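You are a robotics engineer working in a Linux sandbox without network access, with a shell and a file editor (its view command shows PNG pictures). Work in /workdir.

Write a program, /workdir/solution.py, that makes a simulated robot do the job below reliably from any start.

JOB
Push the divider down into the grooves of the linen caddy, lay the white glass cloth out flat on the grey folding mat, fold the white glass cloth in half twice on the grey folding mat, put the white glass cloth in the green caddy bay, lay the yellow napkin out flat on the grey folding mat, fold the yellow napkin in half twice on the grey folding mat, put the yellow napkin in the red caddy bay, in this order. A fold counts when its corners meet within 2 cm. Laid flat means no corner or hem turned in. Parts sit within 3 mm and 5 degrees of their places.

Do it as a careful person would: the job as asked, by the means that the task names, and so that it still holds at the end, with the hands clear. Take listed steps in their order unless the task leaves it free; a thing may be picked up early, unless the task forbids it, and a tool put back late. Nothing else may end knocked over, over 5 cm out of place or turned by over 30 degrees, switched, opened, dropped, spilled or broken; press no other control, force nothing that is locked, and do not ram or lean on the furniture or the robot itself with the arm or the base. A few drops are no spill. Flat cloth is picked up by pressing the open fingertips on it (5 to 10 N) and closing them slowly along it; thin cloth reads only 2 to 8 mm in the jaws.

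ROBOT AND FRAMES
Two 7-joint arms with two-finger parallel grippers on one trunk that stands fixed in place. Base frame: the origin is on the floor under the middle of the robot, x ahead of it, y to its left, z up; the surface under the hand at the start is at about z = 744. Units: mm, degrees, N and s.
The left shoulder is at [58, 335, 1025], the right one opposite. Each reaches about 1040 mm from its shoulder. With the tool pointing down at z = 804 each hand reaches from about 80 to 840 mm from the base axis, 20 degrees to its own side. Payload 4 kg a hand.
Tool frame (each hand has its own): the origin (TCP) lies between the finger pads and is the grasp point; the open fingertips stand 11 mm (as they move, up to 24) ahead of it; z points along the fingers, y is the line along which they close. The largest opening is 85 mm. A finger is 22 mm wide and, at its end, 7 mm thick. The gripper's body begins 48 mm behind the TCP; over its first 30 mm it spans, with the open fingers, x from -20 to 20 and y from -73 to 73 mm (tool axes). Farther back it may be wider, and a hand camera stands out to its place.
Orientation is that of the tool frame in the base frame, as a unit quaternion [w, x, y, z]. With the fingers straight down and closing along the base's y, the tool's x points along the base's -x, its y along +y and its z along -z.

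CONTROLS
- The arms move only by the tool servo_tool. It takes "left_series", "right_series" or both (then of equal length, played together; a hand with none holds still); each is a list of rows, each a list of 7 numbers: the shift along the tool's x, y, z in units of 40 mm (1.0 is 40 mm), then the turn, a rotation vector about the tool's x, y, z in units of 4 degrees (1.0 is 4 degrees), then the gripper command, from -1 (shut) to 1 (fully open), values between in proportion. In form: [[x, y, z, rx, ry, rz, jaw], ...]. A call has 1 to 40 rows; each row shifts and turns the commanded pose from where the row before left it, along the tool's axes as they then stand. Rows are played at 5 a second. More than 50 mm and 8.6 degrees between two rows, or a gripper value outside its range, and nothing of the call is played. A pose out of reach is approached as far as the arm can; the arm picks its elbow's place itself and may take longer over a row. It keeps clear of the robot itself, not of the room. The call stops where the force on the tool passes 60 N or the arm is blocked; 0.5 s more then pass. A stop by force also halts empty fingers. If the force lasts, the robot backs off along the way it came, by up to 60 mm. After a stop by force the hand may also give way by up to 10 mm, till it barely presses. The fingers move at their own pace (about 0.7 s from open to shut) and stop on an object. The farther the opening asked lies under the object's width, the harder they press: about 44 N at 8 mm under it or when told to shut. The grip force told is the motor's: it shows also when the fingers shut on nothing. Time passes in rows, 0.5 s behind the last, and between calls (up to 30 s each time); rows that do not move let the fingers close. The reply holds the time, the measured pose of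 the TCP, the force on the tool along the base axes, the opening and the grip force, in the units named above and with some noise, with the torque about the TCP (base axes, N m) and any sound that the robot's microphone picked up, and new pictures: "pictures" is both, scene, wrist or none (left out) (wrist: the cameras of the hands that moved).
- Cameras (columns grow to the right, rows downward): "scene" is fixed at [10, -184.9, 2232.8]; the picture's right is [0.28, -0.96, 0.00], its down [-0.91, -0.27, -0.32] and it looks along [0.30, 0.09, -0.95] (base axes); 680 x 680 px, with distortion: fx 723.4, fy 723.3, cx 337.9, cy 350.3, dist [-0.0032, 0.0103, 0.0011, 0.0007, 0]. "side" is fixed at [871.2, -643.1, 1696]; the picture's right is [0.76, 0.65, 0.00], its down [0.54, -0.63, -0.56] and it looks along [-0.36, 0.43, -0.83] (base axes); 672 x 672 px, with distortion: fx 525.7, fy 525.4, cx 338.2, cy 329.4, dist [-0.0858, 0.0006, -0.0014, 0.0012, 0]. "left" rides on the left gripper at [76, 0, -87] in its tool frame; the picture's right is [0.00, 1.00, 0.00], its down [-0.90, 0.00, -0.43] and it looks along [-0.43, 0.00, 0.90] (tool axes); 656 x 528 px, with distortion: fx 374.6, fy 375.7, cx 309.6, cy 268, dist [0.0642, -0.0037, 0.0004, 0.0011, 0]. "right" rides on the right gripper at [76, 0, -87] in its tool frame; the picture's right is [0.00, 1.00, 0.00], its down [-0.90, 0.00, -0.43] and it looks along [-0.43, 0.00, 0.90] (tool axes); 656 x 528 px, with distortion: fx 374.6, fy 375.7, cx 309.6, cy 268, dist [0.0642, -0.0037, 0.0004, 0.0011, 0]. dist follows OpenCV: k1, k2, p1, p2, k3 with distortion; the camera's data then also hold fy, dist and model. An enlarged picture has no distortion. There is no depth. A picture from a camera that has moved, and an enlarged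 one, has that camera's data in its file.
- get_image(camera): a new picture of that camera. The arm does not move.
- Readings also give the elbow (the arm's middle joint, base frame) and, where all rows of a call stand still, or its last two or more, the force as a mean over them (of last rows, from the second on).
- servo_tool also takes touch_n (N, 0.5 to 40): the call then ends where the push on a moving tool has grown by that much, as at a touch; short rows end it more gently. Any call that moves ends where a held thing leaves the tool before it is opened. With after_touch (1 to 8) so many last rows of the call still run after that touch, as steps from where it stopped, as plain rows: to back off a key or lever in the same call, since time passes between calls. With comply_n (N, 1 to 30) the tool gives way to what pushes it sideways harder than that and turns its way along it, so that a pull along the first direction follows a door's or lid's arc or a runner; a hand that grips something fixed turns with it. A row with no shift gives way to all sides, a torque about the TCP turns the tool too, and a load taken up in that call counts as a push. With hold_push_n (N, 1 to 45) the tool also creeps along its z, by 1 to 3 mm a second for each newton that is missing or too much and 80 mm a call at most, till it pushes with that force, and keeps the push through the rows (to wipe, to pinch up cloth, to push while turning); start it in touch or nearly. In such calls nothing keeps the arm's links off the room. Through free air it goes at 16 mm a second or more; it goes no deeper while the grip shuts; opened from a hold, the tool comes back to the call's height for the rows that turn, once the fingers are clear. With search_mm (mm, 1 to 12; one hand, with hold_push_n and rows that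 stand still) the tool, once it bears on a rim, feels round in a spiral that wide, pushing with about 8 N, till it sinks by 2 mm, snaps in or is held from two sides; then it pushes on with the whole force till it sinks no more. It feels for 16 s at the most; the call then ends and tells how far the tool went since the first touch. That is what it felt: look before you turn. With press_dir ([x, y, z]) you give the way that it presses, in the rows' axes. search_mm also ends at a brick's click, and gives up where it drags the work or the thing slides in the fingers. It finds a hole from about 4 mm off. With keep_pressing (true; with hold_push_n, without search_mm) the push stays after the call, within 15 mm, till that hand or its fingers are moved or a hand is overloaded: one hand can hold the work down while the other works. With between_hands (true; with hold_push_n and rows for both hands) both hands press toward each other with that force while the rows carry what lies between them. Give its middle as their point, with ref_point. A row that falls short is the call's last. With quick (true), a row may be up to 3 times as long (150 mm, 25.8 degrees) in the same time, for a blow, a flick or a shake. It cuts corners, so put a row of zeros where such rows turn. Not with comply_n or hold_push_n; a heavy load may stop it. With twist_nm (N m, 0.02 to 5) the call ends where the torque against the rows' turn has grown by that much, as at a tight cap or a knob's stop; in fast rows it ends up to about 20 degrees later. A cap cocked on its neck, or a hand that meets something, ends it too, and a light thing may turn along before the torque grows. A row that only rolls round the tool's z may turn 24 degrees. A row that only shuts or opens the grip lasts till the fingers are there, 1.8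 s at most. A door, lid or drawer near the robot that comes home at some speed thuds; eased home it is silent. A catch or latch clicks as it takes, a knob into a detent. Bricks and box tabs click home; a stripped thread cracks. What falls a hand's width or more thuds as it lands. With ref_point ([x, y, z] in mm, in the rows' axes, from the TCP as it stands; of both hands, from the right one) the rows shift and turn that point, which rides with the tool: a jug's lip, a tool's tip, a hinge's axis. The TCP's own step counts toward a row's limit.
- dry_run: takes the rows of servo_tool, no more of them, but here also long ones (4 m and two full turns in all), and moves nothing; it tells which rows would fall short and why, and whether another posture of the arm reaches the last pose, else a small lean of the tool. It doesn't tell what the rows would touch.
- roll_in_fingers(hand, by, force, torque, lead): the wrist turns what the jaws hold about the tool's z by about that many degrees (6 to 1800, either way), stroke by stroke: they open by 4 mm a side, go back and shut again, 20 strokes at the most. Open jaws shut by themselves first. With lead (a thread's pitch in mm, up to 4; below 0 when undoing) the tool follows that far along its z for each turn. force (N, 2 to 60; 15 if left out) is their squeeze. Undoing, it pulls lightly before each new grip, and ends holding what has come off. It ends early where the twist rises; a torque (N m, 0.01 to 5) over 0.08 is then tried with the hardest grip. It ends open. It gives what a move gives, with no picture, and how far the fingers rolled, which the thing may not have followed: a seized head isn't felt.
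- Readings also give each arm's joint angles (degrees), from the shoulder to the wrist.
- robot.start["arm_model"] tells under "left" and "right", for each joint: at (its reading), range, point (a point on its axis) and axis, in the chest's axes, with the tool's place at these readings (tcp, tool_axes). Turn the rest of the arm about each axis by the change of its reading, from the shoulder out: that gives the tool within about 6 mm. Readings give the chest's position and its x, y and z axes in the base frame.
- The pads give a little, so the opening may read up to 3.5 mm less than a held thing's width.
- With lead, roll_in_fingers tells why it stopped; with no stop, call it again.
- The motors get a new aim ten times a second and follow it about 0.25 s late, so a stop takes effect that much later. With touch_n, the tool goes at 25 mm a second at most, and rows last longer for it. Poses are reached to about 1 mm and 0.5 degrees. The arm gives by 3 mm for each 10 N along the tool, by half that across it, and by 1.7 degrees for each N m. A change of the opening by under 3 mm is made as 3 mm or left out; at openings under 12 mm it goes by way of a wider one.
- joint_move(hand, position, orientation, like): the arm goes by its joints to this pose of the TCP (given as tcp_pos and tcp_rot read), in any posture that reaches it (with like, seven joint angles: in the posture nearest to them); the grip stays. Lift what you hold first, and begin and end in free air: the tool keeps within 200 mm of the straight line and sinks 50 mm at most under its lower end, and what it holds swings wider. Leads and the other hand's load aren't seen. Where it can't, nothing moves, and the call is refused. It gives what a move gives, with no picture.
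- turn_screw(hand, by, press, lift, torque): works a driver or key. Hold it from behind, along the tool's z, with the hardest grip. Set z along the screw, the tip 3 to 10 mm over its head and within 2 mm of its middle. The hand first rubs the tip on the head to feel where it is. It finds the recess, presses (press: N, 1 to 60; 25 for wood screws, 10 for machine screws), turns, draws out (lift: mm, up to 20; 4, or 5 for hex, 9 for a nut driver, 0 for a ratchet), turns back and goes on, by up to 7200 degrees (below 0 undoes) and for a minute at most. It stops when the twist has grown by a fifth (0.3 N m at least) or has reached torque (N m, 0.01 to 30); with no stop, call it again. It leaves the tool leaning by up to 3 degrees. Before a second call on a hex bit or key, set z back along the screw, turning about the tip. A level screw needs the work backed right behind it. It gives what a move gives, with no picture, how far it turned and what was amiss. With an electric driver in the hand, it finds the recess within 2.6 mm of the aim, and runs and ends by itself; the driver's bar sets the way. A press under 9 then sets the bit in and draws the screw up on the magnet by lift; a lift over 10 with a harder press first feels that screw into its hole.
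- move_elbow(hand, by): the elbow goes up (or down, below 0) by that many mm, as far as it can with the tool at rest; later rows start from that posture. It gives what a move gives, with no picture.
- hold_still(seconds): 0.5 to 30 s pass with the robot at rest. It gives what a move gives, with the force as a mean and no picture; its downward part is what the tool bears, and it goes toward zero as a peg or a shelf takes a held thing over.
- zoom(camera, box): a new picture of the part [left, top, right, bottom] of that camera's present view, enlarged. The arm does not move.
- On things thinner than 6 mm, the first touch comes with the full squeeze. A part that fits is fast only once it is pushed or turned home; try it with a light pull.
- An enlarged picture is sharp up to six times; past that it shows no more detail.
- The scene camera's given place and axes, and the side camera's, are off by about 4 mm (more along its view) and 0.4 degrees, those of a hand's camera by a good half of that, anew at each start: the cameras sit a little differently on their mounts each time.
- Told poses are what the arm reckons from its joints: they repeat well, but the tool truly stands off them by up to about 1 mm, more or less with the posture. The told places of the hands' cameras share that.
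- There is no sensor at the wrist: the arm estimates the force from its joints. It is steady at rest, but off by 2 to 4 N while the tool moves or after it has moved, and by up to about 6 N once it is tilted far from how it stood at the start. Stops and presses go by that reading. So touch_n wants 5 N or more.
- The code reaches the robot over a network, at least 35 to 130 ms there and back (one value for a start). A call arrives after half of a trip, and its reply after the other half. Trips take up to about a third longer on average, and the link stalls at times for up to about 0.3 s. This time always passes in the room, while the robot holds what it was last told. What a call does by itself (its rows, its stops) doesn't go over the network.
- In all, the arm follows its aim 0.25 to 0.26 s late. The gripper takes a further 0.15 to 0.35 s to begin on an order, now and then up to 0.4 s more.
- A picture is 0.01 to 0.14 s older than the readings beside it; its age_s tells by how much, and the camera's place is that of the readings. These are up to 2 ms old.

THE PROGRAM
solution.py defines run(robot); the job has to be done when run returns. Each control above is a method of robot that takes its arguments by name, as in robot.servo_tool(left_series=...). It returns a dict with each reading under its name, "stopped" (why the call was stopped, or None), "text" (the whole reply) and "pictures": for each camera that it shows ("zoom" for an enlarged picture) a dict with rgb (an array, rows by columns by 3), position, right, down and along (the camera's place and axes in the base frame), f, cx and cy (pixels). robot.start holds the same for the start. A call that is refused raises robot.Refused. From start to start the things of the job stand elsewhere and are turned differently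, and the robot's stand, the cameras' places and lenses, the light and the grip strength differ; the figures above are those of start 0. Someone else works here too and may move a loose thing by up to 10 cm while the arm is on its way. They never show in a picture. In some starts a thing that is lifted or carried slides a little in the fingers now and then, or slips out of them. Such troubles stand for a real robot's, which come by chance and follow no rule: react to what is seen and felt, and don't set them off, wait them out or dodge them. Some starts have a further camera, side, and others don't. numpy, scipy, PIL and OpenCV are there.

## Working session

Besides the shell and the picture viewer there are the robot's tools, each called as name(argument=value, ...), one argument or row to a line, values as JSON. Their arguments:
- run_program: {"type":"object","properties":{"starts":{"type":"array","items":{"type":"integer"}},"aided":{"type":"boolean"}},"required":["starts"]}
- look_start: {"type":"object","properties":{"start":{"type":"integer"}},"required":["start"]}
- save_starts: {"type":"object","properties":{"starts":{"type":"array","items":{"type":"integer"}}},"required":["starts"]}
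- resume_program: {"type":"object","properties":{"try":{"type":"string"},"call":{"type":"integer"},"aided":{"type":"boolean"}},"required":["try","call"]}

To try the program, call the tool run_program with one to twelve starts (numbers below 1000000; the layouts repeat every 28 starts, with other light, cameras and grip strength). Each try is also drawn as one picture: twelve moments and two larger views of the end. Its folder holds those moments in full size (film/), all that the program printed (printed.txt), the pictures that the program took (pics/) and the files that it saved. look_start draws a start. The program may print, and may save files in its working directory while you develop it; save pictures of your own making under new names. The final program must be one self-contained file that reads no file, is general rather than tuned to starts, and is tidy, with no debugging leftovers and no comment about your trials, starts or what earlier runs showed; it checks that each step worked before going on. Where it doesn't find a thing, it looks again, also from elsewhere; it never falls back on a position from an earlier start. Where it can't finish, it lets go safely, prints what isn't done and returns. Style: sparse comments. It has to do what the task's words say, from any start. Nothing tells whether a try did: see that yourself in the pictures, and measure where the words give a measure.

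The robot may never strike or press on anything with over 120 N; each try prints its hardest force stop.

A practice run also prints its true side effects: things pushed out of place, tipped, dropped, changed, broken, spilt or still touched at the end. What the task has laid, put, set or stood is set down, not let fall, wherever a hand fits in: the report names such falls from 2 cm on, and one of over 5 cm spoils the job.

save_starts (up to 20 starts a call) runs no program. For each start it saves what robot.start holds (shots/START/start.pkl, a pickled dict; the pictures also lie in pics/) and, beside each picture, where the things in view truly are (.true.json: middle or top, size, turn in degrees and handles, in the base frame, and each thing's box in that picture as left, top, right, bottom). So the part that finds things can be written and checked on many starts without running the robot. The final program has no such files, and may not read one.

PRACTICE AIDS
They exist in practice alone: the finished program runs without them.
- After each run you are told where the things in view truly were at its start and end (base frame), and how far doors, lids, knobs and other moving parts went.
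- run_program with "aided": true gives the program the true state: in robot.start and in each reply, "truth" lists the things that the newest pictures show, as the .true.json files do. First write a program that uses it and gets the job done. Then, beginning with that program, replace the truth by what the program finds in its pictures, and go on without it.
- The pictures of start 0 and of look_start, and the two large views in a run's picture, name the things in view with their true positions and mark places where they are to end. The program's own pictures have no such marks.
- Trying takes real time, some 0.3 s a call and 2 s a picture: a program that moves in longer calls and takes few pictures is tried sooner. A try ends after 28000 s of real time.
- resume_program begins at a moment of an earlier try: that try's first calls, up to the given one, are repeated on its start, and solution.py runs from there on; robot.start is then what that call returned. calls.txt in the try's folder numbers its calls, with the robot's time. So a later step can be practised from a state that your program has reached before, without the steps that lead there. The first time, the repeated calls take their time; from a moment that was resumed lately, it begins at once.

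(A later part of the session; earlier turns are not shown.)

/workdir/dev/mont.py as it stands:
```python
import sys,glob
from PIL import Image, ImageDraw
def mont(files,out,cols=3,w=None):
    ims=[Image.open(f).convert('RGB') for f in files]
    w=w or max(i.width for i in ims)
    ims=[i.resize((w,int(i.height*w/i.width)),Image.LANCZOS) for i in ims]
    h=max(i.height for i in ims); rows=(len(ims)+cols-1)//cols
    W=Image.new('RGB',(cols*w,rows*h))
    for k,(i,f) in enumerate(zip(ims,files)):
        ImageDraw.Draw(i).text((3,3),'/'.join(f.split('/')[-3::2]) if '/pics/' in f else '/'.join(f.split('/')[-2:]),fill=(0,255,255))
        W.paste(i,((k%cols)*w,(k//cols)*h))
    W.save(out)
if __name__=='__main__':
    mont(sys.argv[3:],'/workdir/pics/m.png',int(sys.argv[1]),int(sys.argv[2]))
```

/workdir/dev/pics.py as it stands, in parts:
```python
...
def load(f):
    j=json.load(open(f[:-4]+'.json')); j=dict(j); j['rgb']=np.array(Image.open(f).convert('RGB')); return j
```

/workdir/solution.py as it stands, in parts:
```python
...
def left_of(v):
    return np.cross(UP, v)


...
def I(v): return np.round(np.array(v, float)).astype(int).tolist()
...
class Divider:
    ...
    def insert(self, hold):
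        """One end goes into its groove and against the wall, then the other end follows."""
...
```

View /workdir/pics/m.png

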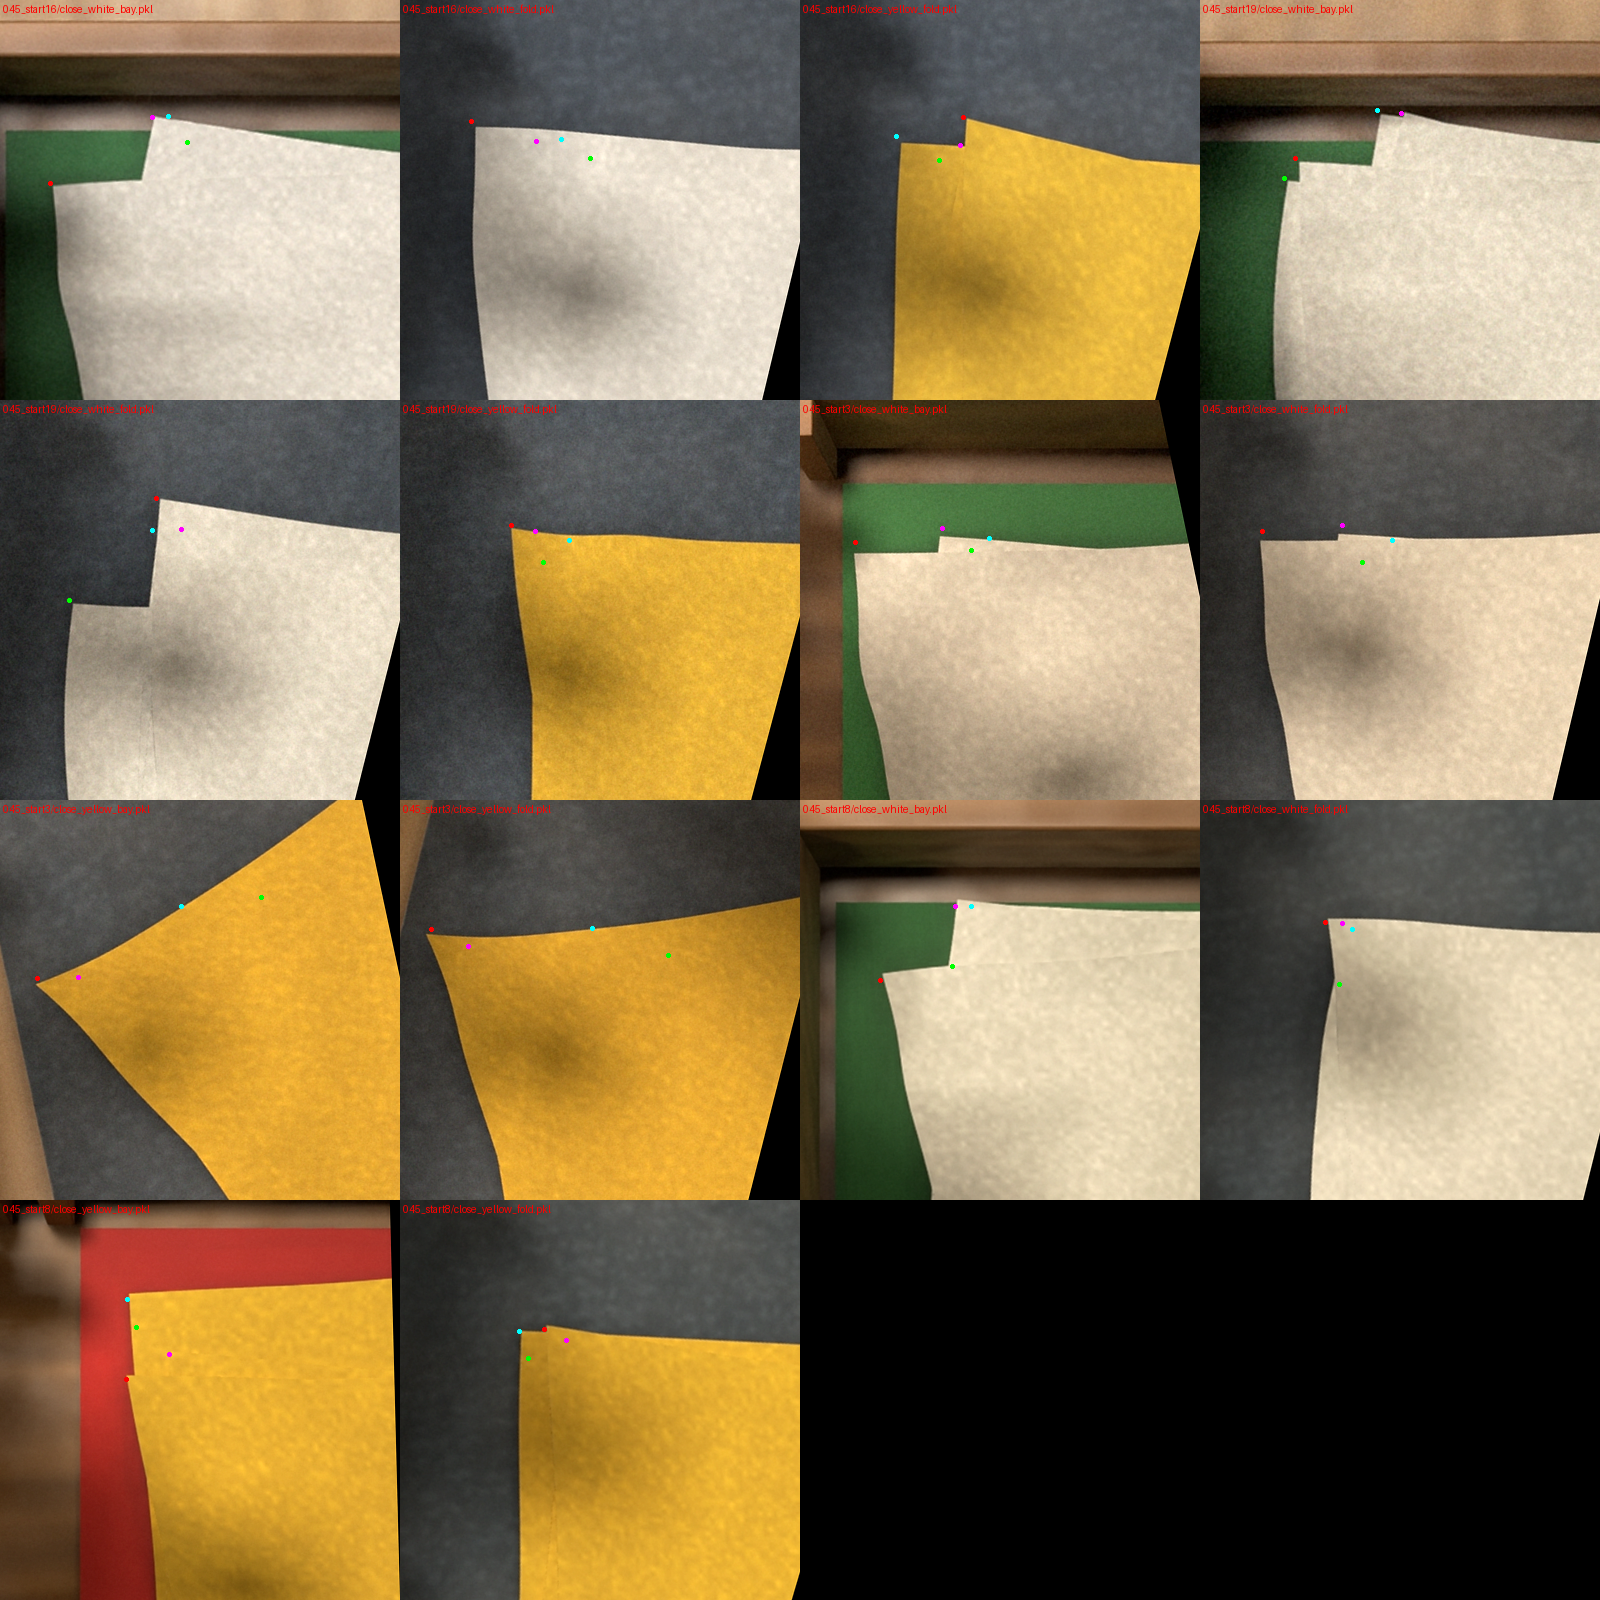

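```bash
cd /workdir; cat dev/e31.py; cat dev/pm.py; ls runs/037_start*/pics | head -40; ls runs | tr '\n' ' ' | cut -c1-1500
```

```text
def run(robot):
    b = Arms(robot); k = startno() // 28 % 6; name = 'white'
    mat = np.array(thing(b, 'mat')['top'])
    b.unwind()
    fold1(b, name, mat, 280, 360, 46, 14, 742)
    C = corners(b, name); v = unit(flat(C[1] + C[2] - C[0] - C[3])); u = np.cross(UP, v)
    slide(b, {'right': (C.mean(0) + u * 75, u * 8)})
    gaps(b, name, 'slid')
    look(b, mat)
    v, u = grab5(b, name, mat, 9.5, [23, 12][k % 2], 4, [5, 12][k % 2])
    fold2m(b, name, v, u)
    b.travel({'left': (np.array([mat[0] - 50, mat[1] + 330, 950]), upright(180))})
    for i in range(2):
        deck(b, name, v, u, 752, 'DECK')
    C = corners(b, name)
    b.travel({'right': (at(C.mean(0), 850), leaned(upright(40), toward(220), 15), 85)}, 850); b.call('get_image', camera='right')
    b.call('zoom', camera='right', box=[160, 130, 460, 430])
    look(b, mat)
    carry2(b, name, mat, v, u, 'green', 'scoop')
    d = toward(thing(b, 'linen')['yaw']); d = d * np.sign(d @ v)
    deck(b, name, d, np.cross(UP, d), 756, 'BAY')
    B = np.array(thing(b, 'green')['top'])
    b.travel({'right': (at(B - X * 20, 960), upright(180), 85)}); b.call('get_image', camera='right')
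# pm.py RUN COLS WIDTH start:idx,idx ... (idx into the sorted list of non-initial pictures)
import sys,glob
sys.path.insert(0,'/workdir/dev')
from mont import mont
run,cols,w=sys.argv[1],int(sys.argv[2]),int(sys.argv[3]); files=[]
for a in sys.argv[4:]:
    s,ix=a.split(':')
    fs=[f for f in sorted(glob.glob(f'/workdir/runs/{run}_start{s}/pics/*.png')) if '/000_' not in f]
    files+=[fs[int(i)] for i in ix.split(',') if -len(fs)<=int(i)<len(fs)] if ix else fs
mont(files,'/workdir/pics/m.png',cols,w)
runs/037_start11/pics:
000_left.json
000_left.png
000_right.json
000_right.png
000_scene.json
000_scene.png
000_side.json
000_side.png
028_right.json
028_right.png
031_right.json
031_right.png
062_right.json
062_right.png
063_zoom.json
063_zoom.png
065_right.json
065_right.png
084_right.json
084_right.png

runs/037_start123/pics:
000_left.json
000_left.png
000_right.json
000_right.png
000_scene.json
000_scene.png
000_side.json
000_side.png
028_right.json
028_right.png
031_right.json
031_right.png
056_right.json
056_right.png
057_zoom.json
057_zoom.png
059_right.json
003_start0 004_start0 005_start100 005_start16 005_start44 005_start72 006_start100 006_start128 006_start156 006_start16 006_start184 006_start212 006_start240 006_start268 006_start296 006_start324 006_start44 006_start72 007_start0 007_start1 007_start10 007_start11 007_start2 007_start7 007_start8 007_start9 008_start11 008_start123 008_start151 008_start179 008_start207 008_start235 008_start263 008_start291 008_start319 008_start39 008_start67 008_start95 009_start11 009_start123 009_start151 009_start179 009_start207 009_start235 009_start263 009_start291 009_start319 009_start39 009_start67 009_start95 010_start11 010_start123 010_start151 010_start179 010_start207 010_start235 010_start263 010_start291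 010_start319 010_start39 010_start67 010_start95 011_start11 011_start151 011_start263 011_start291 011_start39 011_start67 012_start11 012_start39 013_start11 013_start123 013_start151 013_start39 013_start67 013_start95 014_start11 014_start123 014_start151 014_start39 014_start67 014_start95 015_start11 015_start123 015_start151 015_start39 015_start67 015_start95 016_start11 017_start11 018_start11 018_start123 018_start151 018_start39 018_start67 018_start95 019_start11 019_start123 019_start151 019_start39 019_start67 019_start95 020_start11 020_start123 020_start151 020_start39 020_start67 020_start95 021_start11 021_start123 021_start151 021_start39 021_start67 021_start95 022_start11 022_start123 022_start151 022_start39 022_start67 022_start95 023_start11 023
```

```bash
cd /workdir; python3 dev/pm.py 037 3 520 11:3 123:3 151:3 39:3 67:3 95:3; grep -h -E "DECK|slide at|FOLD2|F2|SPREAD" runs/037_start*/log.txt | cut -c1-150 | head -50
```

```text
[340] FOLD2 a [6, -6, 1, 0] b [6, -1, -8, 3] spread 15 [747, 745, 747, 746] 776.0 0.28
[377]   slide at 100 by [-11, -7] moved [[0, -3], [0, -3], [0, -7], [0, 0]]
[377] DECK a [6, -7, 1, 0] b [6, 2, -12, 4] spread 19 [747, 745, 747, 746] 776.0 0.27
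[401]   slide at 100 by [-11, -4] moved [[0, -2], [0, -3], [-1, -4], [0, 0]]
[401] DECK a [5, -6, 1, 0] b [7, 4, -14, 3] spread 21 [747, 745, 747, 746] 776.0 0.27
[544]   slide at 100 by [-6, -12] moved [[1, -12], [1, -13], [0, -14], [1, -13]]
[313] FOLD2 a [3, -4, 2, -1] b [7, -5, 0, -2] spread 14 [749, 745, 747, 748] 774.0 0.26
[351]   slide at 30 by [-6, -11] moved [[-4, -6], [-1, -6], [0, 0], [0, 0]]
[351] DECK a [1, -3, 3, -1] b [3, -2, 3, -4] spread 8 [749, 745, 747, 748] 774.0 0.25
[488]   slide at 30 by [-2, -14] moved [[0, -15], [0, -15], [0, -15], [-1, -15]]
[325] FOLD2 a [7, -8, 0, 1] b [6, -2, -4, -1] spread 17 [748, 745, 746, 747] 765.0 0.27
[361]   slide at 30 by [-14, -7] moved [[-6, -4], [-4, -4], [-4, -3], [-1, 0]]
[361] DECK a [5, -5, 0, 1] b [5, 1, -4, -2] spread 11 [748, 745, 746, 747] 765.0 0.27
[554]   slide at 100 by [-6, -12] moved [[3, -14], [2, -14], [1, -13], [1, -13]]
[319] FOLD2 a [7, -8, 1, 1] b [11, -3, -6, -1] spread 20 [747, 745, 746, 748] 766.0 0.27
[357]   slide at 100 by [-13, -13] moved [[-1, -16], [-2, -12], [0, -1], [0, 0]]
[357] DECK a [7, -7, 1, 0] b [2, 4, 0, -6] spread 15 [749, 745, 746, 748] 769.0 0.26
[381]   slide at 30 by [-12, 2] moved [[-7, 4], [-5, 1], [-3, 1], [0, 0]]
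[381] DECK a [3, -3, 2, -1] b [4, 3, -1, -6] spread 11 [748, 745, 746, 748] 771.0 0.27
[542]   slide at 30 by [-10, -7] moved [[-8, -8], [-8, -8], [-9, -7], [-8, -8]]
[339] FOLD2 a [7, -9, 0, 2] b [7, -5, -4, 2] spread 20 [749, 745, 746, 748] 770.0 0.27
[377]   slide at 100 by [-15, -10] moved [[0, -11], [-1, -8], [0, -4], [0, 0]]
[377] DECK a [8, -9, 0, 1] b [1, 1, -2, 0] spread 17 [748, 745, 746, 748] 770.0 0.26
[404]   slide at 30 by [-15, 0] moved [[-8, 2], [-6, 0], [-1, 0], [0, 0]]
[404] DECK a [4, -5, 3, -2] b [3, 1, -2, -1] spread 10 [749, 745, 747, 748] 770.0 0.26
[540]   slide at 30 by [4, -3] moved [[4, -3], [4, -3], [4, -3], [4, -3]]
[338] FOLD2 a [4, -7, 1, 2] b [11, -2, -5, -5] spread 17 [745, 745, 746, 748] 767.0 0.27
[376]   slide at 100 by [-10, -11] moved [[2, -14], [-1, -8], [0, 0], [0, 0]]
[376] DECK a [6, -7, 0, 1] b [3, 4, 1, -7] spread 14 [748, 745, 747, 748] 769.0 0.27
[400]   slide at 30 by [-12, 1] moved [[-6, 1], [-5, 0], [-1, -1], [0, 0]]
[400] DECK a [3, -4, 2, -2] b [4, 4, 0, -7] spread 12 [748, 745, 746, 748] 771.0 0.27
[559]   slide at 30 by [-11, -4] moved [[-10, -3], [-10, -3], [-10, -4], [-10, -4]]
```

View /workdir/pics/m.png

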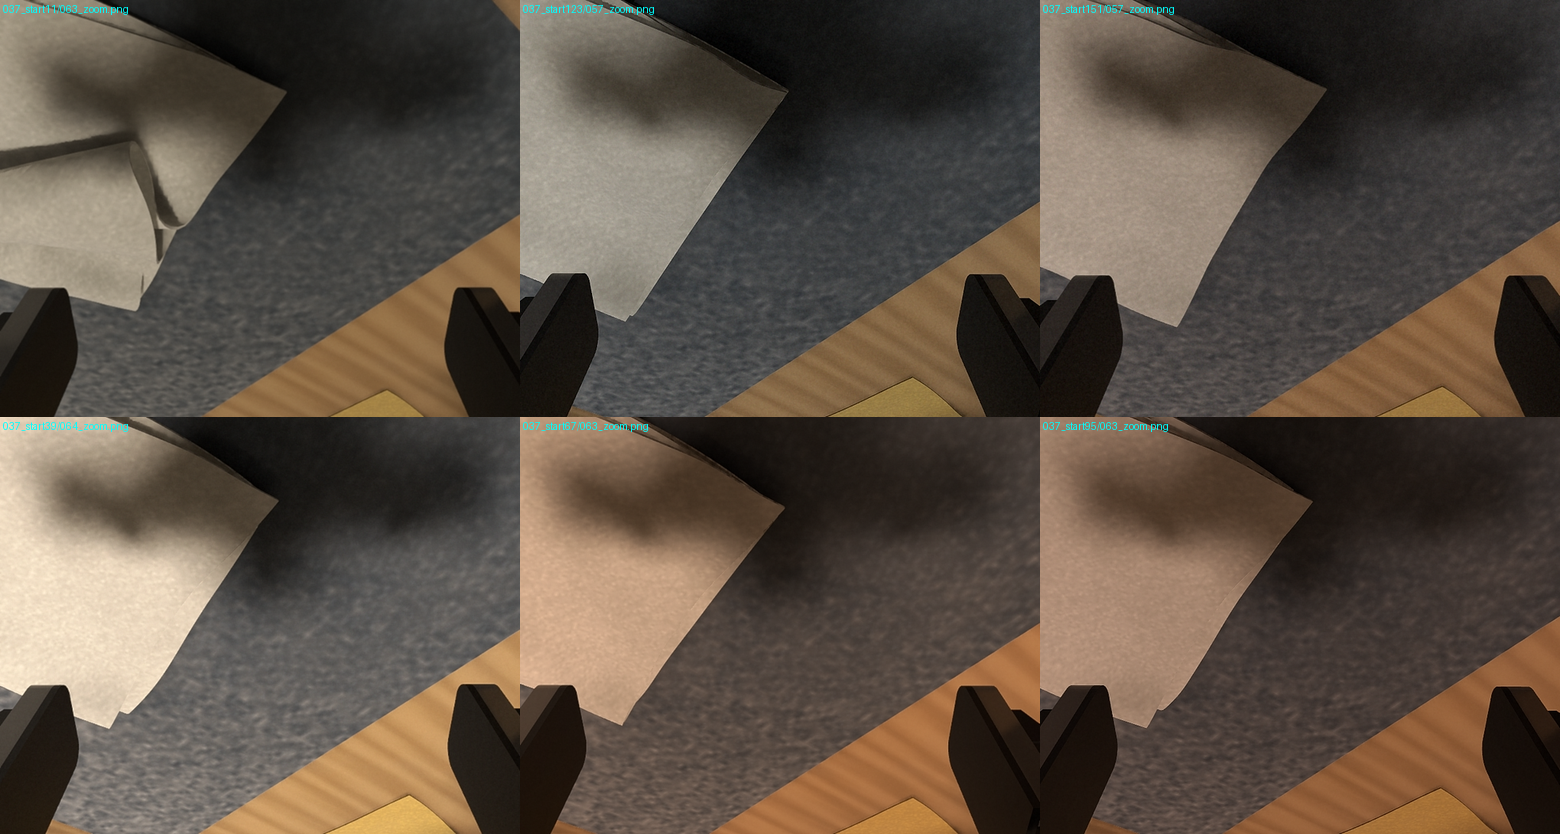

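```bash
cd /workdir; cat > dev/t10.py <<'E'
import sys,glob,pickle; sys.path.insert(0,'/workdir')
from solution import *
for d in sorted(glob.glob(f'runs/{sys.argv[1]}_start*')):
    N=[pickle.load(open(f,'rb')) for f in sorted(glob.glob(d+'/note*.pkl'))]
    for i,n in enumerate(N):
        if n['tag']=='spots':
            S,E=n['extra']; m=N[i+1]; way=m['way']; u=left_of(way); mid=(S+E)/2
            C0=n['C']; C=m['C']
            print(d[-7:],n['colour'][0],'before b',I(-(C0[[0,3,2,1]]-mid)@u),'a',I(abs((C0[[0,3,2,1]]-mid)@way)),'SE',round((S-E)@way,1),'after b',I(-(C[[0,3,2,1]]-mid)@u),'a',I(-(C[[0,3,2,1]]-m['near'])@way), list(n['t'].keys()) if d.endswith('t8') and n['colour']=='white' else '')
E
python3 dev/t10.py 045; sed -n 1,200p dev/b29.py | head -120
```

```text
start16 w before b [52, 47, 51, 55] a [187, 178, 182, 167] SE -0.0 after b [56, 40, 34, 27] a [79, 74, 74, 69] 
start16 y before b [62, 55, 61, 60] a [156, 155, 148, 138] SE -0.0 after b [37, 38, 54, 43] a [66, 59, 61, 55] 
start19 w before b [53, 49, 48, 53] a [187, 177, 182, 166] SE -0.0 after b [42, 36, 43, 64] a [80, 72, 72, 55] 
start19 y before b [61, 57, 60, 62] a [155, 154, 148, 137] SE 0.0 after b [64, 58, 49, 56] a [63, 61, 59, 54] 
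_start3 w before b [52, 45, 47, 54] a [187, 180, 180, 165] SE 0.0 after b [74, 54, 41, 49] a [74, 75, 71, 66] 
_start3 y before b [61, 53, 60, 59] a [158, 156, 146, 136] SE -0.0 after b [91, 82, 51, 32] a [64, 60, 64, 58] 
_start8 w before b [53, 44, 51, 54] a [184, 177, 182, 168] SE -0.0 after b [53, 49, 46, 50] a [76, 76, 74, 60] ['name', 'centre', 'corners', 'top_z', 'own_corners', 'lies_open']
_start8 y before b [60, 54, 61, 60] a [154, 153, 149, 141] SE 0.0 after b [45, 39, 51, 49] a [58, 55, 58, 51] 

def held_pair(b, u0):
    """Returns f(middle, heading of the line, opening) -> poses, keeping the hands' present relation."""
    T = {h: flat(b.tip(h)) for h in HANDS}; c = (T['left'] + T['right']) / 2; R = {h: b.frame(h) for h in HANDS}
    def poses(m, u, opening=SHUT):
        Z = turned(UP, u - u0)
        return {h: (m + Z @ (T[h] - c) - TIP * (Z @ R[h])[:, 2], Z @ R[h], opening) for h in HANDS}
    return c, poses

def fold1x(b, name, mat, L, off, w=46, z=742):
    C = corners(b, name); u = unit(flat(C[3] - C[2]))
    P = dict(left=C[3] + unit(flat(C[0] - C[3])) * (L / 2 - 3) - u * 19, right=C[2] + unit(flat(C[1] - C[2])) * L / 2 + u * 19)
    u = unit(flat(P['left'] - P['right'])); f = upright(heading(u) + 180)
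    pinch_any(b, {h: (at(P[h], z), at(P[h], z), f, w) for h in HANDS}, 8)
    c, poses = held_pair(b, heading(u)); hang = L / 2 - w / 2; length = L / 2 + 10; v = -Y
    land = mat + Y * (215 + off) - X * 20
    play(b, [poses(at(c, 745 + hang + 25), heading(u))], step=20)
    r = play(b, [poses(at(land - v * 35, 745 + hang + 30), 0)], step=20, turn=4)
    log('  hang', grips(b), r['stopped'], [I(b.tip(h) - mat) for h in HANDS])
    play(b, [poses(at(land + v * 25, 745 + hang - 20), 0), poses(at(land + v * (length - 45), 773), 0), poses(at(land + v * (length - 15), 755), 0)], step=15)
    b.move({h: (b.place(h) + v * 15, None, 32) for h in HANDS}, step=5)
    b.shift(HANDS, v * 30, step=10); b.shift(HANDS, UP * 50)
    gaps(b, name, 'FOLD1'); log('  ', I(corners(b, name) - mat))

def drape2(b, name, end, u0, u1, sign, half=180):
    c, poses = held_pair(b, u0); v = toward(u1 + sign * 90); k = half - 180
    def go(points, **kw):
        r = play(b, [poses(at(end + v * (s - 250 - k), 745 + z), u1) for s, z in points], **kw)
        if r['stopped']: log('STOP', r['stopped'])
    play(b, [poses(at(c, 745 + 197 + k), u0)], step=18)
    go([(-25, 197 + k)], step=18, turn=4)
    C = corners(b, name); m = (b.tip('left') + b.tip('right')) / 2; u = unit(flat(b.tip('left') - b.tip('right')))
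    log('  hang s', I((C - m) @ v), 'b', I((C - m) @ -u), 'z', I(C[:, 2] - 745), grips(b))
    go([(0, 165 + k), (45, 158 + k), (225 + k, 28), (250 + k, 10)], step=14)
    b.grip(HANDS, 26); b.move({h: (b.place(h) + u * SIDE[h] * 28 + UP * 10,) for h in HANDS}, step=10); b.shift(HANDS, UP * 50)
    return v, u
```

```bash
cd /workdir; python3 dev/np.py 4 400 215 045:14:2,3,4,5 045:12:3,4,5,6 045:16:1 045:19:2 045:8:3 045:3:13
```

```text
(no output)
```

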